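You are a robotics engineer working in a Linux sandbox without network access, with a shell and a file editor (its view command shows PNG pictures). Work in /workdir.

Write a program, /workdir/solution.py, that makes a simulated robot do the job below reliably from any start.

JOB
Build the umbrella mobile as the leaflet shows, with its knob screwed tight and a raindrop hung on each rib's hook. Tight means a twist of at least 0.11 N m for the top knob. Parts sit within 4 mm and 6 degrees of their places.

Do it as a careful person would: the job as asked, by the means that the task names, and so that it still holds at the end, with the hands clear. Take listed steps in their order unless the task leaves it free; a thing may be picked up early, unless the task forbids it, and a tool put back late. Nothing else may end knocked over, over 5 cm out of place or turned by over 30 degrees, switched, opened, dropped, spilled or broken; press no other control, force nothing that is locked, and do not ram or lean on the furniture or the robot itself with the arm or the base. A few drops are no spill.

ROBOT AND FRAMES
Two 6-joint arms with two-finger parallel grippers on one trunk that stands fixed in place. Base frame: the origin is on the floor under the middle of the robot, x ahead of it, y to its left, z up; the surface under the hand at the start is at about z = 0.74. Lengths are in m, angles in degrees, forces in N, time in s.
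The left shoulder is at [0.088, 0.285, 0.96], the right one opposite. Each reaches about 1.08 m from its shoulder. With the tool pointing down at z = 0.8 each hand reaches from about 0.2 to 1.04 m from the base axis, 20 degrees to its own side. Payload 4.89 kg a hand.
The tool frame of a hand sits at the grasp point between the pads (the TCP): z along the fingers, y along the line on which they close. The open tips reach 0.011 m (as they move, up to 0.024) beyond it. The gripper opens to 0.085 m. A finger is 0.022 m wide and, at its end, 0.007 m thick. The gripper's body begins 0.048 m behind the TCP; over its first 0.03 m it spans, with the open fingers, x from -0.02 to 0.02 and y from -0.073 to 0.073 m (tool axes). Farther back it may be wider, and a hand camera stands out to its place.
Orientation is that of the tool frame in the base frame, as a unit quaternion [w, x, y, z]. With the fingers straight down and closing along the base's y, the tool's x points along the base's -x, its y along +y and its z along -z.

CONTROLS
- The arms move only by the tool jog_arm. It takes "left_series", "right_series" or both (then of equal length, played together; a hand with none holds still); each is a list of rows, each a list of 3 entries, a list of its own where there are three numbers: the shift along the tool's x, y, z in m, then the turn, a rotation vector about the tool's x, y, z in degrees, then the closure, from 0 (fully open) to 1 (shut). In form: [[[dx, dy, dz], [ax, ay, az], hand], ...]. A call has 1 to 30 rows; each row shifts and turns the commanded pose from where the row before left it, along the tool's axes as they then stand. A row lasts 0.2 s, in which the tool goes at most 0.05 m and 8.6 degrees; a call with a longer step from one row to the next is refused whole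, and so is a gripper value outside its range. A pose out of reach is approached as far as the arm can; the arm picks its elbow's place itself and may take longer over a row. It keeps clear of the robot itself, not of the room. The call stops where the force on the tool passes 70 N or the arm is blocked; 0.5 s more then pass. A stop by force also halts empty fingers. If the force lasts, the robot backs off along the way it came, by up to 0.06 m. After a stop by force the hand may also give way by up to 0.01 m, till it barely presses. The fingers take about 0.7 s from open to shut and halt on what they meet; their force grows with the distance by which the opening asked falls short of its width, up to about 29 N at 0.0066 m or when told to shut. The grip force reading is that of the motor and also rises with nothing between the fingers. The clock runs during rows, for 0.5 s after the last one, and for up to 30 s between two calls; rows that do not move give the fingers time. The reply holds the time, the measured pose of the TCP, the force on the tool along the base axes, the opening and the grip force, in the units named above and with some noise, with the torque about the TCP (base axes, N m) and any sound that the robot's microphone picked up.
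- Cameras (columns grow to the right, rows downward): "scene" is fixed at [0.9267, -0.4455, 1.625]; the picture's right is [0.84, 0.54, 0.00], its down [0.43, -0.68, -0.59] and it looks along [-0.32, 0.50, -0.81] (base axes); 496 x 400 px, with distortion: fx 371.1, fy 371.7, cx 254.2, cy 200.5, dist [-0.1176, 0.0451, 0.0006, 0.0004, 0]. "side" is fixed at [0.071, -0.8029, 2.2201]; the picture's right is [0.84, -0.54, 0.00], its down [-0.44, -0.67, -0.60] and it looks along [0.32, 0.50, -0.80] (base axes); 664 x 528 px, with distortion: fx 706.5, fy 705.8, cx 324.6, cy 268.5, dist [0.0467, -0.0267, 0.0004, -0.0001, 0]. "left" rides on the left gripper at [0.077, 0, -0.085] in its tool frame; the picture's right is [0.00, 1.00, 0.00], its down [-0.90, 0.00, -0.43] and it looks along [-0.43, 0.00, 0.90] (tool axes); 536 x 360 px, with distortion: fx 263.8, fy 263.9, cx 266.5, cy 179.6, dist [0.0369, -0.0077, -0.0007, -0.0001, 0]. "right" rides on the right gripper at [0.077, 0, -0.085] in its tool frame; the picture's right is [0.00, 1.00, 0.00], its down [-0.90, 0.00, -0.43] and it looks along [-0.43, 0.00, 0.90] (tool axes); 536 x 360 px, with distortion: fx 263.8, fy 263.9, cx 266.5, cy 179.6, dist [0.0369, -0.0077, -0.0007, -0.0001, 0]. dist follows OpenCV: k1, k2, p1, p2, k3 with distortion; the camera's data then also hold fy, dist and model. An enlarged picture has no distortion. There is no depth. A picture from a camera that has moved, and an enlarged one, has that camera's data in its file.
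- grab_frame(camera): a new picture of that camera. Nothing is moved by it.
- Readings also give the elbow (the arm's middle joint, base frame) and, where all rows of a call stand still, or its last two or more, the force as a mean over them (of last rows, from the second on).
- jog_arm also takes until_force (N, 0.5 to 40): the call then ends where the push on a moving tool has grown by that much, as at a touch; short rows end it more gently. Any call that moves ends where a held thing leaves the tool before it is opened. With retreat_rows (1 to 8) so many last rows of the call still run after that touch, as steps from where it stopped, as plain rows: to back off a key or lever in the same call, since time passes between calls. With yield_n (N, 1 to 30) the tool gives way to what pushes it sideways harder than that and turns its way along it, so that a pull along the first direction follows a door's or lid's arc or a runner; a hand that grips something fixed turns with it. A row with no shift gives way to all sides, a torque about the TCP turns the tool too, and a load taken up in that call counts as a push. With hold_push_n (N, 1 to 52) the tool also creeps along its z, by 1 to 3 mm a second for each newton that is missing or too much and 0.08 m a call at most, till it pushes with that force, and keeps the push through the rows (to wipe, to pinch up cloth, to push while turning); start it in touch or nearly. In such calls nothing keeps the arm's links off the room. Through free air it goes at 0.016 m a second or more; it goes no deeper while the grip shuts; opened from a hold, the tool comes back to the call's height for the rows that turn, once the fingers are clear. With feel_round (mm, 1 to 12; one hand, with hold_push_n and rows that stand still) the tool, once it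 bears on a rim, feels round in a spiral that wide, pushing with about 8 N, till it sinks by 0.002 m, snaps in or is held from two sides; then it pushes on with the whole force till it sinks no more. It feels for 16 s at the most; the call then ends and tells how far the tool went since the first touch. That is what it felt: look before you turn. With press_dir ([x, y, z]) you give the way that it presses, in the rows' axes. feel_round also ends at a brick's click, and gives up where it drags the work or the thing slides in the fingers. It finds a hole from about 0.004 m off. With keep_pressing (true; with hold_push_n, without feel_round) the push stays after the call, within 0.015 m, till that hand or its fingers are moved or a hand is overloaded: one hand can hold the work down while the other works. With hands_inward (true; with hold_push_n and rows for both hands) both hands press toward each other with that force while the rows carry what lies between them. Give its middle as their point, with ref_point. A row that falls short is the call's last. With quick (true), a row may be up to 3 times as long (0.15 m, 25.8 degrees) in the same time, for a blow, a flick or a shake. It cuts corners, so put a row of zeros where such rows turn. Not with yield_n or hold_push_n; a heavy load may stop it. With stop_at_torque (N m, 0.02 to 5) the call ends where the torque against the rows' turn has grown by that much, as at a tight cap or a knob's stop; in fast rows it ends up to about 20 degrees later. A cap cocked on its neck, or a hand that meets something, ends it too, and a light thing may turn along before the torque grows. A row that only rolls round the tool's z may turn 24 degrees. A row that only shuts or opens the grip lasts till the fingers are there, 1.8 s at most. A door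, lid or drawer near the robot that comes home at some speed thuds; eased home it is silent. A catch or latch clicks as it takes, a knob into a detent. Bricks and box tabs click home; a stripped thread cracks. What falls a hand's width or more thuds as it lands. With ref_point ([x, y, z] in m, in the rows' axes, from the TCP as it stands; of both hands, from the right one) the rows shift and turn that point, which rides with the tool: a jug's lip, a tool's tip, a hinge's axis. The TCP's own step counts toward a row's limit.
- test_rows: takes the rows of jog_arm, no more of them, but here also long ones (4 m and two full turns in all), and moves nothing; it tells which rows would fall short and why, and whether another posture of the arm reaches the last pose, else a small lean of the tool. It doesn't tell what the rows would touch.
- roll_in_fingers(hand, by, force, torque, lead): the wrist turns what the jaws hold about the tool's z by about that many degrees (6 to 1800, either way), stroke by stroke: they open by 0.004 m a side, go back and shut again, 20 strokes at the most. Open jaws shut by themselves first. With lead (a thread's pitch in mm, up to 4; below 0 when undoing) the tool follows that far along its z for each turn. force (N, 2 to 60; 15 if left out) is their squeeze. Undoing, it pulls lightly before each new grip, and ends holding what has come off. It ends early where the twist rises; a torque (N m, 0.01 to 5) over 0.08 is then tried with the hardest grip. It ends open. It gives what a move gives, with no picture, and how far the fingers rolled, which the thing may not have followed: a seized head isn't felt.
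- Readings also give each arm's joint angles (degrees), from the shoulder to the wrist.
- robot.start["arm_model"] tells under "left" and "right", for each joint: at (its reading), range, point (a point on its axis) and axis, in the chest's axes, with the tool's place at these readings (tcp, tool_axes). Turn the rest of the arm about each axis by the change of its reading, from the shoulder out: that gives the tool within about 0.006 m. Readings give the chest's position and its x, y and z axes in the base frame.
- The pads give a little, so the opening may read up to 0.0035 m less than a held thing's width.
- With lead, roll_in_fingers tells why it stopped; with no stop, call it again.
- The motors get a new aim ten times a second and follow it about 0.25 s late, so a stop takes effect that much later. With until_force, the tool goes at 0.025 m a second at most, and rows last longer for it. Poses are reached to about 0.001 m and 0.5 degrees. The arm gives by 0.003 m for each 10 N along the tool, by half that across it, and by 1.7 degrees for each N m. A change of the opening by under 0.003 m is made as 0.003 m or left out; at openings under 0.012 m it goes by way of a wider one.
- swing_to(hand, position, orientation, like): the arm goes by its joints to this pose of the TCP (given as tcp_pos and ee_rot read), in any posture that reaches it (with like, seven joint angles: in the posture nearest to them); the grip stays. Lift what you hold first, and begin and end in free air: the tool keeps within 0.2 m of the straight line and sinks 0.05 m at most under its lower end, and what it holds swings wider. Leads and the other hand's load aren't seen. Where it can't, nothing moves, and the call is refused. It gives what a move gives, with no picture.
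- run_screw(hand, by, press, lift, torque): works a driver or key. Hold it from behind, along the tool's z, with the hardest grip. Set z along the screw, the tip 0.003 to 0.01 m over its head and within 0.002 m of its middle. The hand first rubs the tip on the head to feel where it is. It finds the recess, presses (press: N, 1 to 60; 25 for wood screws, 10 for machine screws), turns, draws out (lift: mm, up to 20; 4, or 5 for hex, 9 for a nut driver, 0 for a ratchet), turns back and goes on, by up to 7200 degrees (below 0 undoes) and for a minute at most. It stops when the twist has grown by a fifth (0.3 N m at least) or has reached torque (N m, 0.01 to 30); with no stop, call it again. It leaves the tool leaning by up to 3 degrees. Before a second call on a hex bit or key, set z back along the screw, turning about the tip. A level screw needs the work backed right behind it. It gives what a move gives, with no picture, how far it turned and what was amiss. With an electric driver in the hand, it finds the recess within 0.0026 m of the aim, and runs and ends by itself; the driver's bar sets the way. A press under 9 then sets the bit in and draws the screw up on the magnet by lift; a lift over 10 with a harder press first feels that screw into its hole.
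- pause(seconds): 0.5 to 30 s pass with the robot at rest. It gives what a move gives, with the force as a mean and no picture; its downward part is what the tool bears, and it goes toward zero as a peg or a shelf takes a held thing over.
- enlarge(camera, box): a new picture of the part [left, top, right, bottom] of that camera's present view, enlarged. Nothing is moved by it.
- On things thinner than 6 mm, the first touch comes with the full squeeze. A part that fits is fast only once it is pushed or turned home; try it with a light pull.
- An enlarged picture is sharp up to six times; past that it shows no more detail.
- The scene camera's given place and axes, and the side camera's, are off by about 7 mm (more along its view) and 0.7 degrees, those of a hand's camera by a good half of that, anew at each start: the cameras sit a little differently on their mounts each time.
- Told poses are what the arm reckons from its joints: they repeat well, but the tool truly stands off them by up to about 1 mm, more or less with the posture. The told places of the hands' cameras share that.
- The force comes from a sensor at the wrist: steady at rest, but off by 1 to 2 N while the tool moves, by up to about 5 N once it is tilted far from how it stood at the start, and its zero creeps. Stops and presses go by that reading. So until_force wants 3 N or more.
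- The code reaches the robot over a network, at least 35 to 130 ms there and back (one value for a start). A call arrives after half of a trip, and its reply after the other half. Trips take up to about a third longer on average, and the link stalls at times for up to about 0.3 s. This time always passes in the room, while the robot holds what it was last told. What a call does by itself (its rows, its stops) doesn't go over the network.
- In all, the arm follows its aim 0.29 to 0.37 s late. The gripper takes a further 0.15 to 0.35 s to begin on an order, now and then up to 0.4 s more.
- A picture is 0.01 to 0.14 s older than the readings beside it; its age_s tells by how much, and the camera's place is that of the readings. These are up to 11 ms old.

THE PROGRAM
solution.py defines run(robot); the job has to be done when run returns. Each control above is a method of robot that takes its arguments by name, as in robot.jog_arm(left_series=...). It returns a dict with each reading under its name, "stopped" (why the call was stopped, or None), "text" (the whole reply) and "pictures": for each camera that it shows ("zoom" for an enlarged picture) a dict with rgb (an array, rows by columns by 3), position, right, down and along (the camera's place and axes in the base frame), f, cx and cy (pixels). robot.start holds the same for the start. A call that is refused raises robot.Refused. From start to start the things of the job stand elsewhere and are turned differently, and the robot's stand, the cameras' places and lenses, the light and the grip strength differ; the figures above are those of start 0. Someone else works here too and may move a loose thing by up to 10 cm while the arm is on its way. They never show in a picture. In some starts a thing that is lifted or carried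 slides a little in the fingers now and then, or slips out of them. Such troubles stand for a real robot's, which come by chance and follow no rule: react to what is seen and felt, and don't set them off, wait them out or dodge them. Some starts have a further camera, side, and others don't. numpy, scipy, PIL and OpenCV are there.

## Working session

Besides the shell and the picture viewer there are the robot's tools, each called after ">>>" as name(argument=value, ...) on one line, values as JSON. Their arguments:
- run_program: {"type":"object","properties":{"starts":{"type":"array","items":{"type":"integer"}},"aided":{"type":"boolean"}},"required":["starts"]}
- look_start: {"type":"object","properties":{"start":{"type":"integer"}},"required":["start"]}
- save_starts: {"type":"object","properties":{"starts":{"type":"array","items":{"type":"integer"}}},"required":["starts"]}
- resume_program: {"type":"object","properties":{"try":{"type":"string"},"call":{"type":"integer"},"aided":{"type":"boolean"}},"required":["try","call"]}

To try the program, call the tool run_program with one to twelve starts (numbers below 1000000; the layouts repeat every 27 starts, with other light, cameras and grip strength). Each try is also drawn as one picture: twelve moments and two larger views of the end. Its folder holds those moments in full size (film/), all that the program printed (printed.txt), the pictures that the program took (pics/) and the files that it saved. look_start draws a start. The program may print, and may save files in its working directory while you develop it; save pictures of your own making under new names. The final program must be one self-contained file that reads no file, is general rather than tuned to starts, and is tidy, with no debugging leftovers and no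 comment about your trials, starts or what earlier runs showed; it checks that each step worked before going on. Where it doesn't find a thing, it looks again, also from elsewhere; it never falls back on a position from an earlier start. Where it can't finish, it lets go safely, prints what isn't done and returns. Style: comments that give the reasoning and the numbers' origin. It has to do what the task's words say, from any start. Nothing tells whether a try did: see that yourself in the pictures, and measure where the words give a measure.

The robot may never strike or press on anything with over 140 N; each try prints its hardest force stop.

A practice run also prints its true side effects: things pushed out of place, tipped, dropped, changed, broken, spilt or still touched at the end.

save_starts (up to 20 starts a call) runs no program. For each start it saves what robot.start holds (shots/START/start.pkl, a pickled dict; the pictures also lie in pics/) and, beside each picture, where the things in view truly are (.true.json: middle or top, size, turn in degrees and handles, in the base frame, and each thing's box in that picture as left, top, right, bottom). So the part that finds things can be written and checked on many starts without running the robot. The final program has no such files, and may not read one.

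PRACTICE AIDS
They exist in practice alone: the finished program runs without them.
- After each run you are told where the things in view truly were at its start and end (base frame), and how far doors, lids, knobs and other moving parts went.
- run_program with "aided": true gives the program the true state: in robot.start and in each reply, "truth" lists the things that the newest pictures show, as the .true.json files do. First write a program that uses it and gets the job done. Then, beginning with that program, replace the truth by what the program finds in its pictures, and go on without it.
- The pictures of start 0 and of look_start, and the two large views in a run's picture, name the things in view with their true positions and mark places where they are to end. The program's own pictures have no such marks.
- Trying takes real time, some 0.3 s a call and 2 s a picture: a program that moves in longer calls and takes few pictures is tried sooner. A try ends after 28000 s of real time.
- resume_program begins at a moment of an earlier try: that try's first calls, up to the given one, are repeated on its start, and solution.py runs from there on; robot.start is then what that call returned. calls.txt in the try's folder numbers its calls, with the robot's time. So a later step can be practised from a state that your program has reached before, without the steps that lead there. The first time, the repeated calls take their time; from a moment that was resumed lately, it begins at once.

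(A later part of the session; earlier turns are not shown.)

```bash
cd /workdir && ls && ls src dev && wc -l src/*.py
```

```text
build.py
dev
pics
runs
shots
solution.py
src
src_028
src_029
start0
v
dev:
bench.py
bshow.py
cal0.pkl
cal0.py
cal1.pkl
cal1.py
cal2.py
chaos.py
ex1.py
ex2.py
ex_lib.py
first.py
g.sh
hold.py
hook.py
hooks.py
insp.py
knobtest.py
lay.pkl
leaf.py
mk.sh
mont.py
rec.py
rep.py
shares.py
show.py
slips.py
src_v1
stat.py
sub.py
t.py
tools.py
tools_v1.py
x1.py
x2.py

src:
00_head.py
10_frames.py
20_vision.py
30_parts.py
35_grips.py
40_arm.py
50_bench.py
60_job.py
    19 src/00_head.py
    95 src/10_frames.py
   323 src/20_vision.py
   255 src/30_parts.py
   171 src/35_grips.py
   198 src/40_arm.py
   430 src/50_bench.py
   622 src/60_job.py
  2113 total
```

```bash
cd /workdir && cat src/00_head.py src/10_frames.py src/20_vision.py
```

```text
"""Builds the umbrella mobile in the leaflet's order: ducks and splashes into the base, then mast,
hub, six ribs, cap and knob, and last a raindrop on each rib's hook.

Everything is found in the hands' cameras. The hand on the side of a part's holder fetches it, the
other hand's camera measures how it sits in the fingers, and it is lowered into place by feel and
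looked at. A part that has slipped away is sought, pinched however it lies and, if need be, passed
from hand to hand till it is held the right way up.
"""

from dataclasses import dataclass
from itertools import combinations, groupby

import cv2
import numpy as np
from scipy import ndimage
from scipy.spatial import KDTree
from scipy.spatial.distance import cdist
from scipy.spatial.transform import Rotation

MM = 0.001


# ---------------------------------------------------------------------------
# Frames. A pose is a 4 x 4 matrix in metres; angles are in degrees.
# ---------------------------------------------------------------------------

def shift(x=0.0, y=0.0, z=0.0):
    T = np.eye(4)
    T[:3, 3] = x, y, z
    return T


def turn(x=0.0, y=0.0, z=0.0):
    """A turn by the rotation vector (x, y, z)."""
    T = np.eye(4)
    T[:3, :3] = cv2.Rodrigues(np.radians([x, y, z]).astype(float))[0]
    return T


def nudge(v):
    """A small change of pose: three shifts in mm, then three turns in degrees."""
    return shift(*(np.asarray(v[:3]) * MM)) @ turn(*v[3:6])


def as_nudge(T):
    return np.r_[T[:3, 3] / MM, Rotation.from_matrix(T[:3, :3]).as_rotvec(degrees=True)]


def inv(T):
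    return np.linalg.inv(T)


def carry(T, points):
    return np.asarray(points, float) @ T[:3, :3].T + T[:3, 3]


def place(T):
    return T[:3, 3].copy()


def yaw_of(T):
    return np.degrees(np.arctan2(T[1, 0], T[0, 0]))


def bearing(v):
    return np.degrees(np.arctan2(v[1], v[0]))


def wrap(angle, period=360.0):
    return (angle + period / 2) % period - period / 2


def upright(p, yaw):
    return shift(*p) @ turn(z=yaw)


def unit(v):
    return v / np.maximum(np.linalg.norm(v, axis=-1, keepdims=True), 1e-12)


def framed(origin, y, z):
    """The pose at origin with this y axis and its z axis as near to the given one as can be."""
    T = shift(*origin)
    x = unit(np.cross(y, z))
    T[:3, :3] = np.c_[x, unit(y), np.cross(x, unit(y))]
    return T


def at(x=0.0, y=0.0, z=0.0):
    """A shift in mm."""
    return shift(x * MM, y * MM, z * MM)


def raised(T, mm):
    return at(z=mm) @ T


def at_height(T, z):
    return shift(z=z - T[2, 3]) @ T


def about(point, T):
    """The turn T, made about this point."""
    return shift(*point) @ T @ shift(*-np.asarray(point))


def grid(xs, ys):
    """Points in the x-y plane, a row for each x."""
    return np.stack(np.meshgrid(xs, ys, 0.0, indexing="ij"), -1)[:, :, 0]


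def gap(A, B):
    """How far two poses are apart, in mm and in degrees."""
    return np.linalg.norm(as_nudge(inv(A) @ B).reshape(2, 3), axis=1)


# ---------------------------------------------------------------------------
# Vision. Every part has a face of one colour and a known outline. The outline
# is laid into the picture, the nearest border of that colour is sought along
# each normal, and the pose is solved for by least squares.
# ---------------------------------------------------------------------------

class View:
    """An enlarged, hence undistorted, picture with the camera's pose."""

    def __init__(self, picture, offset, mount):
        axes = np.array([picture[k] for k in ("right", "down", "along")], float).T
        self.told = shift(*picture["position"])
        self.told[:3, :3] = Rotation.from_matrix(axes).as_matrix()
        self.pose = offset @ self.told @ mount
        self.back = inv(self.pose)
        self.f = float(picture["f"])
        self.centre = np.array([picture["cx"], picture["cy"]], float)
        self.rgb = cv2.GaussianBlur(np.asarray(picture["rgb"], np.float32), (0, 0), 0.7)
        # The level at which a camera overexposes lies between 190 and 255; here it is always 255.
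        self.rgb *= 255 / max(np.percentile(self.rgb.max(-1), 99.9), 190)
        self.size = np.array(self.rgb.shape[1::-1])

    def displace(self, step):
        self.pose = shift(*step) @ self.pose
        self.back = inv(self.pose)

    def pixels(self, points):
        """Where points, given in the camera's frame, lie in the picture."""
        return self.centre + self.f * points[..., :2] / np.maximum(points[..., 2:], 0.01)

    def project(self, points):
        return self.pixels(carry(self.back, points))

    def shows(self, pixels, margin=2):
        return np.all((pixels >= margin) & (pixels <= self.size - 1 - margin), axis=-1)

    def under(self, image, points):
        """What an image of this picture's size holds where these points lie."""
        u, v = np.moveaxis(np.clip(self.project(points) + 0.5, 0, self.size - 1).astype(int), -1, 0)
        return image[v, u]

    def covered(self, points, spacing):
        """The pixels that a body covers, given as points on its surface this far (mm) apart."""
        mask = np.zeros(self.size[::-1], np.uint8)
        pixels = self.project(points)
        u, v = np.round(pixels[self.shows(pixels, 0)]).astype(int).T
        mask[v, u] = 1
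        reach = int(spacing * MM * self.f / max(np.median(carry(self.back, points)[:, 2]), 0.1)) + 1
        return cv2.dilate(mask, np.ones((2 * reach + 1, 2 * reach + 1), np.uint8)) > 0

    def small_blobs(self, mask, point, area):
        """The mask, faded in its blobs that are larger than this area (mm2) at the point's distance."""
        blobs = ndimage.label(mask > 0.3)[0]
        sizes = np.bincount(blobs.ravel()) * (np.linalg.norm(point - place(self.pose)) / self.f / MM) ** 2
        return mask * np.r_[1, np.minimum(area / sizes[1:], 1) ** 2][blobs]

    def colours(self, pixels):
        return cv2.remap(self.rgb, pixels.astype(np.float32), None, cv2.INTER_LINEAR,
                         borderMode=cv2.BORDER_REPLICATE)


def tint(rgb):
    """Red and blue against green, which shade leaves alone, and the brightness; all as logs."""
    r, g, b = np.moveaxis(np.log(rgb + 12.0), -1, 0)
    return np.stack([r - g, b - g, (r + g + b) / 3], -1)


class Paint:
    """A colour, as ranges of red against green, blue against green and blue against red."""

    def __init__(self, rg=(-9, 9), bg=(-9, 9), br=(-9, 9), gleams=False):
        self.low, self.high = np.array([rg, bg, br], float).T
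        self.gleams = gleams

    def tone(self, rgb):
        """The tint, as it would be without glare."""
        t = tint(rgb)
        if self.gleams:
            # Glare on yellow drives red and green to their limit, and leaves blue only a little short of it.
            washed_out = (rgb[..., :2].min(-1) > 240) & (t[..., 1] < -0.08)
            t[washed_out, 1] = np.minimum(t[washed_out, 1], -0.8)
        return t

    def member(self, rgb):
        """From 0 outside the ranges to 1 inside them, softly over about twice the grain."""
        t = self.tone(rgb)
        t[..., 2] = t[..., 1] - t[..., 0]
        return np.clip(0.5 + np.minimum(t - self.low, self.high - t).min(-1) / 0.12, 0, 1)

    def likeness(self, lines):
        """As member, narrowed to the tone that the inner halves of these lines have in this light."""
        like, t = self.member(lines), self.tone(lines)
        half = lines.shape[1] // 2
        inner = t[:, :half][like[:, :half] > 0.5]
        if len(inner) < 10:
            return 0 * like
        return like * np.exp(-0.5 * np.sum(((t - np.median(inner, 0)) / [0.25, 0.25, 0.7]) ** 2, -1))


class Outline:
    """Points along the border of a face, with the border's direction and the way out of the face."""

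    def __init__(self, points, along, outward, paint):
        self.points, self.along, self.outward, self.paint = points, along, outward, paint

    def seen_from(self, eye):
        return self


def flat_outline(corners, frame, paint, spacing=1.5, hole=False, skip=()):
    """The outline of a polygon (mm) in the x-y plane of frame, less the sides named in skip."""
    corners = np.asarray(corners, float)
    ends = np.roll(corners, -1, axis=0)
    area = np.sum(corners[:, 0] * ends[:, 1] - corners[:, 1] * ends[:, 0])
    side = np.sign(area) * (-1 if hole else 1)
    points, along = [], []
    for i, (a, b) in enumerate(zip(corners, ends)):
        n = 0 if i in skip else int(round(np.linalg.norm(b - a) / spacing))
        for s in (np.arange(n) + 0.5) / max(n, 1):
            points.append([*(a + s * (b - a)) * MM, 0])
            along.append([*unit(b - a), 0])
    along = np.array(along)
    outward = side * np.cross(along, [0, 0, 1])
    R = frame[:3, :3]
    return Outline(carry(frame, points), along @ R.T, outward @ R.T, paint)


def joined(*outlines):
    fields = [np.concatenate([getattr(o, k) for o in outlines]) for k in ("points", "along", "outward")]
    return Outline(*fields, outlines[0].paint)


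class Slab:
    """A part with two parallel faces. The one toward the camera is the one seen."""

    def __init__(self, back, front, normal):
        self.faces, self.normal, self.paint = (back, front), np.array(normal), front.paint
        self.points = np.concatenate([back.points, front.points])

    def seen_from(self, eye):
        return self.faces[int((eye - self.points.mean(0)) @ self.normal > 0)]


class Silhouette:
    """A convex body, given by its corners (mm). Its outline depends on where it is seen from."""

    def __init__(self, corners, paint, spacing=1.0, bores=(), behind=False):
        self.points, self.paint, self.spacing = np.asarray(corners, float) * MM, paint, spacing * MM
        self.bores = bores                  # the outlines of holes in its ends: they tell which way is up
        self.sign = -1 if behind else 1     # behind: the paint is not the body's, but that of what it hides

    def seen_from(self, eye):
        """The outline runs along the convex hull of the corners as this eye sees them."""
        middle = self.points.mean(0)
        ahead = unit(middle - eye)
        across = np.linalg.svd(ahead[None])[2][1:]
        rays = self.points - eye
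        flat = 1000 * (rays @ across.T) / (rays @ ahead)[:, None]
        rim = self.points[cv2.convexHull(flat.astype(np.float32), returnPoints=False)[:, 0]]
        sides = np.roll(rim, -1, axis=0) - rim
        lengths = np.linalg.norm(sides, axis=1)
        ends = np.cumsum(lengths)
        walked = np.arange(0, ends[-1], self.spacing)
        i = np.searchsorted(ends, walked)
        along = unit(sides)[i]
        points = rim[i] + along * (walked - ends[i] + lengths[i])[:, None]
        outward = unit(np.cross(along, points - eye))
        outward *= self.sign * np.sign(np.sum(outward * (points - middle), axis=1))[:, None]
        return joined(Outline(points, along, outward, self.paint),
                      *[bore for bore in self.bores if ahead[2] * np.sign(middle[2] - bore.points[0, 2]) > 0.3])


def normals_in_picture(view, T, outline):
    """An outline's pixels and outward normals; T is the part's pose in the camera's frame."""
    at = view.pixels(carry(T, outline.points))
    along = unit(view.pixels(carry(T, outline.points + 1e-4 * outline.along)) - at)
    out = view.pixels(carry(T, outline.points + 1e-4 * outline.outward)) - at
    normal = along[:, ::-1] * [1, -1]
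    return at, normal * np.sign(np.sum(normal * out, axis=1))[:, None]


def find_borders(view, at, normal, paint, reach):
    """How far out along each normal the paint ends (pixels), and how clearly (0 to 1)."""
    steps = np.arange(-reach - 5, reach + 6)
    line = at[:, None] + steps[None, :, None] * normal[:, None]
    side = normal[:, None, ::-1] * [1, -1]
    rgb = (view.colours(line) + view.colours(line + side) + view.colours(line - side)) / 3
    like = paint.likeness(rgb) * view.shows(line)
    slope = np.linalg.norm(rgb[:, 2:] - rgb[:, :-2], axis=-1)
    contrast = slope / (np.linalg.norm(rgb[:, 1:-1], axis=-1) + 30)
    k = np.arange(5, len(steps) - 5)
    here, before, after = slope[:, k - 1], slope[:, k - 2], slope[:, k]
    inside = np.maximum(like[:, k - 2], like[:, k - 3])
    outside = np.minimum(like[:, k + 2], like[:, k + 3])
    # A step of 12 % over two pixels is well above the grain and counts in full.
    score = np.minimum(contrast[:, k - 1] / 0.12, 1) * np.maximum(inside - 0.8 * outside, 0)
    score *= (here >= before) & (here > after) & view.shows(line[:, k + 3])
    best = np.argmax(score * np.exp(-0.5 * (steps[k] / (0.8 * reach)) ** 2), axis=1)
    pick = np.arange(len(at)), best
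    bend = np.minimum(before[pick] - 2 * here[pick] + after[pick], -1e-6)
    return steps[k][best] + np.clip(0.5 * (before[pick] - after[pick]) / bend, -0.5, 0.5), score[pick]


def fit(sights, poses, spread, reaches=(6, 3, 1.5, 0.8), start=None):
    """Fits outlines to pictures.

    sights lists (view, outline) pairs; poses(x) gives, for each, the part's pose in the
    camera's frame. spread says how far each unknown may lie from zero, reaches how far
    (mm) borders are sought in each round. Returns x and, for each sight, the share of
    the outline that was found where x puts it.
    """
    spread = np.asarray(spread, float)
    x = np.zeros(len(spread)) if start is None else np.array(start, float)
    for reach in reaches:
        found = []
        for (view, model), T in zip(sights, poses(x)):
            outline = model.seen_from(place(inv(T)))
            at, normal = normals_in_picture(view, T, outline)
            scale = view.f * MM / max(np.median(carry(T, outline.points)[:, 2]), 0.02)
            offset, score = find_borders(view, at, normal, outline.paint, int(max(reach * scale, 3)))
            found.append((view, outline.points, at + offset[:, None] * normal, normal, score, scale))

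        def misses(x):
            return [np.sum((view.pixels(carry(T, points)) - border) * normal, axis=1)
                    for (view, points, border, normal, _, _), T in zip(found, poses(x))]

        for tight in (1.0, 0.6, 0.35, 0.35):
            miss = misses(x)
            # Points far off are other edges and get no say. Neighbours share their errors,
            # so a point is trusted to about a pixel only, not to the tenth that it repeats to.
            weight = np.concatenate([s[4] / (1 + (m / max(0.5 * tight * reach * s[5], 0.7)) ** 2) ** 2
                                     for s, m in zip(found, miss)])
            miss = np.concatenate(miss)
            J = np.stack([np.concatenate(misses(x + 1e-3 * e)) - miss for e in np.eye(len(x))], 1) / 1e-3
            H = J.T @ (weight[:, None] * J) + np.diag(spread ** -2)
            x = x - np.linalg.solve(H, J.T @ (weight * miss) + x / spread ** 2)
    shares = [np.mean((s[4] > 0.25) & (np.abs(m) < max(0.25 * s[5], 1.0))) for s, m in zip(found, misses(x))]
    return x, np.array(shares)


def refit(views, models, T, spread, reaches=(5, 2.5, 1.2, 0.8), start=None, within=np.eye(4)):
    """The pose near T at which the models best fit the views, and the shares found, view by model.

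    spread holds how far it may shift (mm) and turn (degrees), in T's axes; zero holds it fixed.
    within gives the models' pose in T, or one for each, and start a first guess at the change.
    """
    free = np.flatnonzero(spread)
    within = np.broadcast_to(within, (len(models), 4, 4))

    def moved(x):
        return T @ nudge(np.eye(6)[:, free] @ x)

    def poses(x):
        now = moved(x)
        return [view.back @ now @ inner for view in views for inner in within]

    x, shares = fit([(view, model) for view in views for model in models], poses,
                    np.asarray(spread)[free], reaches, None if start is None else np.asarray(start)[free])
    return moved(x), shares.reshape(len(views), -1)


def evidence(views, models, T, shares):
    """Weighs poses that show different outlines: points found count for a pose, points missing against it."""
    eyes = [carry(inv(T), place(view.pose)) for view in views]
    sizes = np.array([[len(model.seen_from(eye).points) for model in models] for eye in eyes])
    # Up to a quarter of a wrong outline can fall on other edges by chance.
    return np.sum((shares - 0.25) * sizes)


def search(view, patches, plane, half, cell, yaws):
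    """Where in a plane a pattern of coloured patches best matches the picture, with no first guess.

    patches lists (paint, height in mm over the plane, corners in mm). The picture is laid flat at each
    patch's height, in cells of the given size up to half from the plane's origin. A patch scores by its
    paint inside it, less that in a band round it. Returns a pose for each yaw, the best one first.
    """
    steps = np.arange(-int(half / cell), int(half / cell) + 1) * cell
    cells = grid(steps, steps).transpose(1, 0, 2)       # x along the rows, as in a picture
    maps = []
    for paint, height, _ in patches:
        at = view.project(carry(plane @ shift(z=height * MM), cells))
        maps.append((paint.member(view.colours(at)) * view.shows(at)).astype(np.float32))
    k = int(max(np.linalg.norm(corners, axis=1).max() for _, _, corners in patches) * MM / cell) + 5
    found = []
    for yaw in yaws:
        score = 0
        for flat, (_, _, corners) in zip(maps, patches):
            inside = np.zeros((2 * k + 1, 2 * k + 1), np.uint8)
            turned = corners @ turn(z=yaw)[:2, :2].T * MM / cell + k
            cv2.fillPoly(inside, [np.round(turned * 16).astype(np.int32)], 1, shift=4)
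            band = cv2.dilate(inside, np.ones((7, 7), np.uint8)) - inside
            stencil = (inside / inside.sum() - band / band.sum()).astype(np.float32)
            score = score + cv2.filter2D(flat, -1, stencil, borderType=cv2.BORDER_CONSTANT) / len(patches)
        found.append((score.max(), plane @ upright(cells[np.unravel_index(score.argmax(), score.shape)], yaw)))
    return [T for _, T in sorted(found, key=lambda option: -option[0])]


def match(views, masks, probes, weights, around, rng, keep=40):
    """Poses, in any attitude, that lay a part on the masks of all views at once, best first.

    probes are points of the part, with weights above zero, and points just off it, with weights
    below. Random poses around the given place are scored, and the best ones climb on in ever
    smaller random steps.
    """
    middle = probes[weights > 0].mean(0)

    def score(R, p):
        points = (probes - middle) @ R.transpose(0, 2, 1) + p[:, None]
        return sum(view.under(mask, points) @ weights for view, mask in zip(views, masks)) / len(views)

    R, p = Rotation.random(4000, random_state=rng).as_matrix(), around + rng.normal(0, 7 * MM, (4000, 3))
    best = np.argsort(-score(R, p))[:keep]
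    R, p = R[best], p[best]
    for step in np.geomspace(1, 0.15, 16):
        change = rng.normal(0, step, (keep, 40, 6)) * (np.arange(40) > 0)[:, None]
        turns = Rotation.from_rotvec(15 * change[..., 3:].reshape(-1, 3), degrees=True).as_matrix()
        R, p = turns @ np.repeat(R, 40, axis=0), (p[:, None] + 5 * MM * change[..., :3]).reshape(-1, 3)
        scores = score(R, p)
        best = 40 * np.arange(keep) + scores.reshape(keep, 40).argmax(1)
        R, p = R[best], p[best]
    return [framed(p[i], R[i, :, 1], R[i, :, 2]) @ shift(*-middle) for i in np.argsort(-scores[best])]
```

```bash
cd /workdir && cat src/30_parts.py src/35_grips.py
```

```text
# ---------------------------------------------------------------------------
# The kit. Sizes are in mm, measured in enlarged pictures of the parts; the
# colour ranges leave room for shade, colour cast and overexposure.
# ---------------------------------------------------------------------------

def ngon(n, radius, first=0.0):
    a = np.radians(first + np.arange(n) * 360 / n)
    return radius * np.c_[np.cos(a), np.sin(a)]


def hexagon(across_flats):
    """With flats facing along x."""
    return ngon(6, across_flats / np.sqrt(3), 30)


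def box(length, width, x=0.0, y=0.0):
    return np.array([(-1, -1), (1, -1), (1, 1), (-1, 1)]) * [length / 2, width / 2] + [x, y]


def mirrored(half):
    return np.r_[half, np.array(half)[::-1] * (-1, 1)]


def stack(*layers):
    """The corners of a body from its layers, each a polygon and a height."""
    return np.concatenate([np.c_[corners, np.full(len(corners), z)] for corners, z in layers])


def lathe(*profile):
    return stack(*[(ngon(32, radius), z) for radius, z in profile])


def filled(corners, spacing, inset=0.0):
    """A grid of points within a polygon."""
    points = np.stack(np.meshgrid(*map(np.arange, corners.min(0), corners.max(0), [spacing] * 2)), -1).reshape(-1, 2)
    return points[[cv2.pointPolygonTest(np.float32(corners), tuple(point), True) >= inset for point in points]]


def prism(corners, low, high, spacing=2.0):
    """Points (m) all over an upright prism."""
    rim = flat_outline(corners, LEVEL, None, spacing * 0.75).points[:, :2] / MM
    face = filled(corners, spacing)
    walls = [(rim, z) for z in np.linspace(low, high, int((high - low) / spacing) + 1)]
    return stack((face, low), *walls, (face, high)) * MM


def turned(*profile):
    """Points (m) all over a body of revolution, whose profile runs upward."""
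    radii, heights = np.array(profile, float).T
    walls = [(np.interp(z, heights, radii), z) for z in np.linspace(heights[0], heights[-1], int(np.ptp(heights)) + 1)]
    return np.r_[lathe(*walls), stack(*[(filled(ngon(32, radii[i]), 2.5), heights[i]) for i in (0, -1)])] * MM


BLUE = Paint(br=(0.2, 9), bg=(-0.08, 9))
WOOD = Paint(br=(-1.2, -0.25), rg=(0.0, 0.6))
PALE_WOOD = Paint(br=(-0.75, 0.05), rg=(-0.06, 0.4))
RED = Paint(rg=(0.62, 9))
WOOD_OR_RED = Paint(br=(-9, -0.25), rg=(0.0, 9))
YELLOW = Paint(rg=(-0.12, 0.5), bg=(-9, -0.62), gleams=True)
GREEN = Paint(rg=(-9, -0.08), bg=(-9, -0.45))
GREY = Paint(rg=(-0.11, 0.3), bg=(-0.35, 0.15))

LEVEL = np.eye(4)
DOWN = np.diag([-1.0, 1.0, -1.0, 1.0])      # the tool with its fingers straight down


@dataclass
class Board:
    """One of the three things that stand on the table. Its origin is on its top."""
    height: float
    corners: np.ndarray
    outline: object
    patches: list         # its look from above, for search; one that is listed twice counts double
    solid: np.ndarray     # points all over it


# The base is a puddle with a collar for the mast at its origin; x points to its narrow end.
_a = np.radians(np.arange(0, 360, 3))
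PUDDLE = ngon(120, 1) * (88 + 8.9 * np.cos(2 * _a) + 6.03 * np.cos(3 * _a) - 5.06 * np.sin(3 * _a))[:, None]
DUCK_SLOTS = [(46, -42), (-48, -42)]
SPLASH_SLOTS = [(52, 34), (-52, 34)]
BASE_TOP = joined(flat_outline(PUDDLE, LEVEL, BLUE, 2.5),
                  *[flat_outline(box(length, 5.7, *slot), LEVEL, BLUE, hole=True)
                    for length, slots in ((25.8, DUCK_SLOTS), (15.8, SPLASH_SLOTS)) for slot in slots])
MAST_STORE, CAP_STORE, KNOB_STORE = (-66, 79), (-43.4, 17.4), (0.7, 79.7)
TRAY, RACK = box(200, 216), box(230, 220)
BOARDS = {
    "base": Board(22, PUDDLE, BASE_TOP, [(BLUE, 0, PUDDLE)],
                  np.r_[prism(PUDDLE, -22, 0, 2.5), prism(ngon(12, 17.1), 0, 14)]),
    "tray": Board(20, TRAY, Silhouette(stack((TRAY, 0), (TRAY, -20)), WOOD, 3.0),
                  [(WOOD, 0, TRAY), (WOOD, 0, TRAY),
                   (YELLOW, 8, ngon(16, 22) + CAP_STORE), (GREEN, 14, ngon(16, 12) + KNOB_STORE)],
                  np.r_[prism(TRAY, -20, 0, 2.5), prism(ngon(12, 15.5) + MAST_STORE, 0, 11)]),
    "rack": Board(8, RACK, Silhouette(stack((RACK, 0), (RACK, -8)), WOOD, 3.0),
                  [(WOOD_OR_RED, 0, RACK), (RED, 45, box(70, 200, 18)), (BLUE, 32, box(28, 200, -78))],
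                  np.r_[prism(RACK, -8, 0, 2.5), prism(box(50, 220, -78), 0, 14, 2.5),
                        prism(box(26, 220, -8), 0, 34, 2.5)]),
}


@dataclass(eq=False)
class Kind:
    """A kind of part, described with z up as it stands in the mobile."""
    name: str
    models: list          # what a camera sees of it
    solid: np.ndarray     # points all over it
    probes: tuple         # points on it and just off it, for match
    axes: np.ndarray      # the directions in which fingers can close on it
    grips: list           # tool poses from which it can be built in
    width: float          # between the pads in those grips, mm
    depth: float          # how far it goes in, mm
    period: int           # a turn about z after which it looks the same
    aspects: list         # its pose as it is and, if that looks much the same, upside down

    @property
    def flat(self):
        return self.width == 4

    def alike(self, A, B):
        """Whether it fills the same place, to 4 mm and 12 degrees, at both poses."""
        between, middle = inv(A) @ B, self.solid.mean(0)
        return (np.linalg.norm(carry(between, middle) - middle) < 4 * MM and between[2, 2] > np.cos(np.radians(12))
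                and (self is MAST or abs(wrap(yaw_of(between), self.period)) < 12))


def grips(tcp, yaws, pitches=(0, 12, -12, 25, -25)):
    """Grips from above, with the tool also leaning about the middle of the pads."""
    return [turn(z=yaw) @ at(*tcp) @ DOWN @ about([0, 0, 0.015], turn(y=pitch)) @ turn(z=side)
            for pitch in pitches for yaw in yaws for side in (0, 180)]


def plate(name, corners, paint, tcp, period, tab=None, hole=None):
    """A part of 4 mm plywood in its x-z plane: painted faces, a bare tab (middle, width, length) below."""
    corners, standing = np.array(corners, float), turn(x=90)
    faces = [joined(*[flat_outline(rim, at(y=y) @ standing, paint, 1.0, hole=rim is hole)
                      for rim in (corners, hole) if rim is not None]) for y in (-2, 2)]
    pieces = [corners] + ([box(tab[1], tab[2], tab[0], -tab[2] / 2)] if tab else [])
    solid = carry(standing, np.concatenate([prism(piece, -2, 2) for piece in pieces]))
    inside = filled(corners, np.sqrt(cv2.contourArea(np.float32(corners)) / 100), 1)
    if hole is not None:
        inside = inside[np.linalg.norm(inside - hole.mean(0), axis=1) > 8]
    beside = (faces[0].points + 3.5 * MM * faces[0].outward)[::4] * [1, 0, 1]
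    probes = carry(standing, stack((inside, 0)) * MM), beside
    axes = np.r_[[(0, 1, 0)], carry(standing, stack((ngon(36, 1)[:18], 0)))]
    depth = tab[2] if tab else 0
    return Kind(name, [Slab(*faces, (0, 1, 0))], solid, probes, axes, grips(tcp, [0]), 4, depth, period, [LEVEL])


def body(name, models, solid, probes, tcp_height, width, depth, period):
    """A part that is hexagonal or round about z."""
    yaws, heights = range(0, 180, period), models[0].points[:, 2]
    upside_down = about([0, 0, (heights.min() + heights.max()) / 2], turn(x=180))
    return Kind(name, models, solid, probes, np.array([turn(z=yaw)[:3, 0] for yaw in yaws]),
                grips((0, 0, tcp_height), [yaw + 90 for yaw in yaws]), width, depth, period, [LEVEL, upside_down])


def thinned(solid):
    """Probes for a body of one colour: a hundred points just under its surface, and none beside it."""
    return 0.1 * solid.mean(0) + 0.9 * solid[::len(solid) // 100], np.zeros((0, 3))


# The fingertips end 24.5 mm beyond the TCP. The grips put them about 4 mm over the shoulder of a
# plate, 8 mm over a drop's hole and just over the underside of cap and knob.

# Ducks and splashes: origin on the shoulder, in the middle of the tab.
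DUCK = plate("duck", [(-15.2, 0), (15.2, 0), (19.7, 4.5), (20.7, 9.5), (18.4, 15), (13.7, 18.6), (17, 21), (18.8, 23.6),
                      (26.9, 26.5), (18.7, 29.3), (16.9, 32.9), (14.2, 34.7), (11, 35.3), (7.8, 34.7), (5.1, 32.9),
                      (3.3, 30.2), (2.7, 27), (4.2, 21.6), (-2.5, 21.9), (-8.9, 20.9), (-14.2, 18.5), (-25.8, 24.9),
                      (-20.7, 9.1), (-19.3, 3.8)], YELLOW, (1, 0, 30), 360, tab=(0, 24, 11.5))
SPLASH = plate("splash", mirrored([(13.6, 0), (15.3, 9.5), (23.3, 27.3), (22, 28.8), (8.7, 19.9), (1.2, 36)]),
               GREY, (0, 0, 32), 180, tab=(0, 14, 11.5))

# A rib: origin where the mast's axis meets the hub's top; x toward the hook.
RIB = plate("rib", [(8, 0), (32, 0), (36, -6), (46, -15), (60, -10), (74, -13), (84, -25), (115, -25), (116, -17.5),
                    (113, -17.5), (110, -21), (88, -21), (86.5, -10.5), (82.5, -0.7), (76.5, 7.8), (68, 15.7),
                    (58, 22.1), (47.5, 26.5), (35, 29.2), (22, 30), (8, 30)],
            RED, (27, 0, 29.5), 360, tab=(17.5, 13.4, 16))

# A drop: origin in the middle of its lower edge. It hangs across the middle of its rib's hook.
DROP = plate("drop", mirrored([(7, 0), (12, 3.2), (15.7, 8.5), (17, 14.5), (16.6, 19), (1.2, 66)]),
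             BLUE, (0, 0, 71), 180, hole=ngon(8, 7.9, 22.5) + (0, 30.7))
HOOK = (103.5, 0, -21)
ON_HOOK = at(*HOOK) @ at(z=-38) @ turn(z=90)

# The mast: origin at its foot, a hexagon. The shaft carries another for the hub, then a threaded rod.
SHAFT, ROD = [(8, 23.5), (8, 125.5)], [(3, 149.5), (3, 203.5)]
MAST = body("mast", [Silhouette(lathe(*SHAFT), WOOD, 1.5), Silhouette(lathe(*ROD), GREY, 2.0),
                     Silhouette(stack((hexagon(10), 0), (hexagon(10), 18)), WOOD, 1.0)],
            np.r_[prism(hexagon(10), 0, 23.5), turned(*SHAFT)[::3],
                  prism(hexagon(10), 125.5, 149.5), turned(*ROD)[::5]],
            thinned(np.r_[turned(*SHAFT), turned((5, 0), (5, 149.5))]), 158, 10, 23.5, 60)

# The hub: origin on its top, which has six slots; the underside is plain. Only these two faces are pale.
HUB_FACE = joined(flat_outline(hexagon(56), LEVEL, PALE_WOOD, 1.0),
                  *[flat_outline(box(15.2, 5.7, 17.5), turn(z=a), PALE_WOOD, 1.0, hole=True)
                    for a in range(0, 360, 60)])
HUB_RIM = flat_outline(hexagon(63), LEVEL, None, 5).points
HUB = body("hub", [Slab(flat_outline(hexagon(56), at(z=-24), PALE_WOOD, 1.0), HUB_FACE, (0, 0, 1))],
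           prism(hexagon(56), -24, 0), (stack((filled(hexagon(56), 5, 1.5), 0)) * MM, HUB_RIM), 8, 56, 78, 60)


def knurl(name, profile, paint, holes, tcp_height, width, depth):
    """Cap or knob: origin on the underside, in the bore, which shows at the heights given as holes."""
    bores = [flat_outline(ngon(16, 3.4), at(z=z), paint, 0.9, hole=True) for z in holes]
    solid = turned(*profile)
    probes = thinned(solid)[0], stack((ngon(24, width / 2 + 5), solid[:, 2].mean() / MM)) * MM
    return body(name, [Silhouette(lathe(*profile), paint, bores=bores)], solid, probes, tcp_height, width, depth, 15)


CAP = knurl("cap", [(21.8, 0), (21.8, 8.3), (14, 12.8), (4, 14.3)], YELLOW, (0, 14.3), 23.5, 43, 23)
KNOB = knurl("knob", [(8, 0), (11, 2), (13.3, 7), (13.4, 17), (9.9, 23.3), (6.4, 25.2)], GREEN, (0,), 28.5, 25.5, 9)
# From whatever side, the knob's outline is within 1.5 mm of this ball's.
BALL = Silhouette(lathe(*ngon(24, 14.2, -90)[:13]), GREEN)

# Heights over the base's top.
MAST_FOOT, HUB_TOP, CAP_SEAT, KNOB_SEAT = -9.5, 140, 171.5, 185


@dataclass(eq=False)
class Part:
    """One piece of the kit, and how far it has come."""
    kind: Kind
    number: int
    holder: str               # "tray" or "rack"
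    store: np.ndarray         # its pose in the holder
    frame: str                # "base", or "top" for what the mast carries
    site: np.ndarray          # its pose in that frame, once built in
    state: str = "stored"     # or "held", "placed", "built", "lost", "loose"
    pose: np.ndarray = None   # in the tool's frame while held; else where it was last known to be
    play: tuple = None        # how far it may sit off that pose in the fingers, in the tool's axes
    jams: int = 0             # how often it has not gone home
    misses: int = 0           # how often it has not been got hold of where it lies

    def __str__(self):
        return f"{self.kind.name} {self.number or ''}".strip()


def kit():
    """The parts in the order of building. Opposite ribs follow each other, which keeps the mast upright."""
    spokes = [at(z=HUB_TOP) @ turn(z=a) for a in (0, 180, 60, 240, 120, 300)]
    return [
        *[Part(DUCK, i + 1, "tray", at(68.5, -82 + 46 * i), "base", at(*slot)) for i, slot in enumerate(DUCK_SLOTS)],
        *[Part(SPLASH, i + 1, "tray", at(68.5, 9.5 + 46 * i), "base", at(*slot))
          for i, slot in enumerate(SPLASH_SLOTS)],
        Part(MAST, 0, "tray", at(*MAST_STORE, -12.5), "base", at(z=MAST_FOOT)),
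        Part(HUB, 0, "tray", at(-52, -68, 24), "top", at(z=HUB_TOP)),
        *[Part(RIB, i + 1, "rack", at(-25.2, -90 + 36 * i, 35) @ turn(y=3.4), "top", spoke)
          for i, spoke in enumerate(spokes)],
        Part(CAP, 0, "tray", at(*CAP_STORE, 0.5), "top", at(z=CAP_SEAT)),
        Part(KNOB, 0, "tray", at(*KNOB_STORE), "top", at(z=KNOB_SEAT)),
        *[Part(DROP, i + 1, "rack", at(-78.2, -90 + 36 * i, 0.3), "top", spoke @ ON_HOOK)
          for i, spoke in enumerate(spokes)],
    ]


# ---------------------------------------------------------------------------
# Grips on a part that lies anyhow. Lengths are in mm, in the tool's axes.
# ---------------------------------------------------------------------------

def fingertips(opening):
    """How far the tips reach beyond the TCP: the fingers swing forward as they shut."""
    return np.interp(opening, (0, 25, 44, 56, 85), (24.5, 24.3, 22.3, 20.1, 11))


def opening_for(width):
    """6 mm of room on either side, for what the pictures may be off by."""
    return min(width + 12, 85)


def gripper(shut, opened):
    """Boxes round the gripper as it closes, the same on both sides of y = 0.

    Each is x from, x to, y from, y to, z from, z to, and the margin to be kept beside it.
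    """
    tip, inner, outer = fingertips(shut), shut / 2, opened / 2
    return [(-11, 11, inner, outer + 7, tip - 6, tip, 1.5),                  # pad
            (-11, 11, inner, outer + 12, tip - 38, tip - 6, 1.5),            # finger
            (-15, 15, inner, min(outer + 42, 73), -48, tip - 38, 3),         # knuckle
            (-20, 20, 0, 73, -98, -48, 4),                                   # linkage
            (40, 100, 0, 20, -125, -80, 6),                                  # camera
            (-45, 45, 0, 45, -250, -98, 6)]                                  # body and wrist


def gripper_points(width):
    """Points (m) all over a gripper that holds something this wide, and then lets go of it."""
    half = np.concatenate([prism(box(x1 - x0, y1 - y0, (x0 + x1) / 2, (y0 + y1) / 2), z0, z1, 2 * margin)
                           for x0, x1, y0, y1, z0, z1, margin in gripper(width, width + 8)])
    return np.r_[half, half * [1, -1, 1]]


def pad(side, paint):
    """The pad on this side of a plate, as it shows against the plate's paint. Its corners are rounded."""
    face = mirrored([(7.5, 24.5), (10, 23.5), (11, 21), (11, -5)])
    return Silhouette([(x, side * y, z) for x, z in face for y in (2, 9)], paint, 0.5, behind=True)


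def room(points, width, opened=None):
    """How much farther the gripper can go along its z before it meets one of the points.

    Below zero it could not have come this far. A point in a box's margin may pass the box's front
    by 4 mm, so that the surface on which a part lies does not keep a leaning finger off it.
    """
    x, y, z = points[:, 0], np.abs(points[:, 1]), points[:, 2]
    free = 99.0
    for x0, x1, y0, y1, _, front, margin in gripper(width, opening_for(width) if opened is None else opened):
        beside = np.maximum(np.maximum(x0 - x, x - x1), np.maximum(y0 - y, y - y1))
        near = beside < margin
        free = np.min(z[near] - front + 4 * (beside[near] > 0), initial=free)
    return free


def bite(points, x, tip):
    """Where pads, with their middle at x and their end at tip, close on a body along y.

    Returns the middle, the width and how poor the hold is, from 0 to 1; None if it would not hold.
    The pads have to bear at least 2 mm in from their edges, or on a slope of under 18 degrees,
    and on places that face each other to within 20 degrees: friction covers both with ease.
    """
    inset = np.minimum(11 - np.abs(points[:, 0] - x), tip - points[:, 2])
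    under, core = points[inset >= 0, 1], points[inset >= 2]
    if len(core) < 4 or not 3.5 < np.ptp(under) < 70:
        return None
    low, high = core[:, 1].min(), core[:, 1].max()
    a, b = core[core[:, 1] < low + 0.4, ::2], core[core[:, 1] > high - 0.4, ::2]
    skew = np.linalg.norm(np.maximum(np.maximum(a.min(0) - b.max(0), b.min(0) - a.max(0)), 0))
    poor = max(max(under.max() - high, low - under.min()) / 0.65, skew / (0.36 * np.ptp(under)))
    # A hold on a mere corner can twist; one along 8 mm or more cannot.
    short = 1 - min(np.linalg.norm(np.ptp(a, axis=0)), np.linalg.norm(np.ptp(b, axis=0)), 8) / 8
    return None if poor > 1 else ((low + high) / 2, np.ptp(under), (poor + short) / 2)


def pinches(kind, down, obstacles):
    """Lists (cost, tool pose, width) for grips that come from within 55 degrees of the way down.

    All is in the part's frame. The grips from which it can be built in cost least.
    """
    found, middle = [], kind.solid.mean(0)

    def lean(T):
        return np.degrees(np.arccos(np.clip(T[:3, 2] @ down, -1, 1)))

    for grip in kind.grips:
        short = -room(carry(inv(grip), obstacles) / MM, kind.width) if lean(grip) < 55 else 99
        if short < (6 if kind.flat else 1.5):
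            found.append(((lean(grip) / 35) ** 2 + 10 * (1 + grip[2, 2]), grip @ at(z=-max(short, 0)), kind.width))
    # A plate that lies about level is pinched by its edges with both fingertips at the same height:
    # its tilt is known to 3 degrees only, enough for one of them to miss an edge of 4 mm.
    level = kind.flat and abs(down[1]) > np.cos(np.radians(20))
    axes = unit(kind.axes[1:] - np.outer(kind.axes[1:] @ down, down)) if level else kind.axes
    frames = [framed(middle, axis, down) @ turn(y=pitch)
              for axis in axes if abs(axis @ down) < 0.8 for pitch in range(-45, 46, 15)]
    for F in (F @ turn(z=side) for F in frames if lean(F) < 55 for side in (0, 180)):
        own, rest = carry(inv(F), kind.solid) / MM, carry(inv(F), obstacles) / MM
        for x in np.arange(own[:, 0].min(), own[:, 0].max(), 4):
            depths = own[np.abs(own[:, 0] - x) < 11, 2]
            # The tips go 6 mm past the part's middle, if the palm, 66 mm or more behind them, allows.
            tip = min((depths.min() + depths.max()) / 2 + 6, own[np.abs(own[:, 0] - x) < 22, 2].min() + 62)
            for _ in range(3):
                hold = bite(own, x, tip)
                if hold is None:
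                    break
                y, width, poor = hold
                tcp = np.array([x, y, tip - fingertips(width)])
                free = room(rest - tcp, width)
                if free > -0.1:
                    # The knob can only be righted by leaning the hand, so it is best taken from its top's side.
                    cost = 2 + (lean(F) / 35) ** 2 + 2 * poor + (x / 35) ** 2 + 8 * (1 + F[2, 2]) * (kind is KNOB)
                    found.append((cost, F @ at(*tcp), width))
                    break
                tip += free
    return found


def drags(solid, obstacles, rng):
    """Lists (cost, tool pose, way in m) for drawing a part along by 4 cm with the shut fingertips on it.

    All is in the base frame. The more room there is round the part afterwards, the less it costs.
    """
    found, middle = [], solid.mean(0)
    walls = obstacles[obstacles[:, 2] > solid[:, 2].min() + 2 * MM]
    for point in rng.choice(solid, 3000):
        lean, (leaning, yaw, heading) = rng.choice((0, 0, 25, 45, 60)), rng.uniform(0, 360, 3)
        T = upright(point, leaning) @ turn(y=lean) @ turn(z=yaw) @ DOWN @ at(z=-fingertips(0))
        own, way = carry(inv(T), solid) / MM, carry(turn(z=heading), (0.04, 0, 0))
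        # The very tips have to meet the part first, and well before anything else.
        reach = own[(np.abs(own[:, 0]) < 8) & (np.abs(own[:, 1]) < 5), 2].min() - fingertips(0)
        T = T @ at(z=reach)
        if room(own - (0, 0, reach), 0, 0) > -1.5 and all(
                room(carry(inv(shift(*way * s) @ T), obstacles) / MM, 0, 4) > 2 for s in (0, 1, 0.5, 0.25, 0.75)):
            clear = np.linalg.norm((walls - middle - way)[:, :2], axis=1).min(initial=0.08) / MM
            # Held ahead of its middle, the part trails behind the fingers; held elsewhere, it swings round.
            off = (point - middle)[:2] / MM
            found.append((lean / 4 - clear + np.linalg.norm(off - unit(way[:2]) * np.linalg.norm(off)) / 3, T, way))
    return found


def run_up(T):
    """Where the hand begins its way along the fingers to T: above the mobile or well beside it."""
    return T @ at(z=-min(250, 110 / max(np.hypot(T[0, 2], T[1, 2]), 0.1)))


def workable(kind, grip):
    """Whether the part can be built in from this grip.

    The fingertips may be off a usual grip by about half a pad's length and width, and by 10 degrees.
    """
    tips = np.abs([as_nudge(inv(usual @ at(z=15)) @ grip @ at(z=15) @ at(z=10)) for usual in kind.grips])
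    return bool(np.any(np.all(tips < (14, 6, 14.5, 10, 10, 12), axis=1)))


def passes(kind, grip, width, thorough=True):
    """Lists (cost, tool pose, width) for the other hand, while one holds the part by this grip.

    The two tools meet at about a right angle, so that both arms can come from above.
    """
    held_by, z = carry(grip, gripper_points(width)), grip[:3, 2]
    found = [(10 * (1 + usual[2, 2]), usual, kind.width) for usual in kind.grips
             if abs(usual[:3, 2] @ z) < 0.65 and room(carry(inv(usual), held_by) / MM, kind.width) > 2]
    if thorough and not found:
        for a in range(0, 360, 90):
            down = (grip @ turn(z=a))[:3, 0]
            found += [(cost + 2 * T[2, 2], T, w) for cost, T, w in pinches(kind, down, held_by)
                      if abs(T[:3, 2] @ z) < 0.5]
    return found
```

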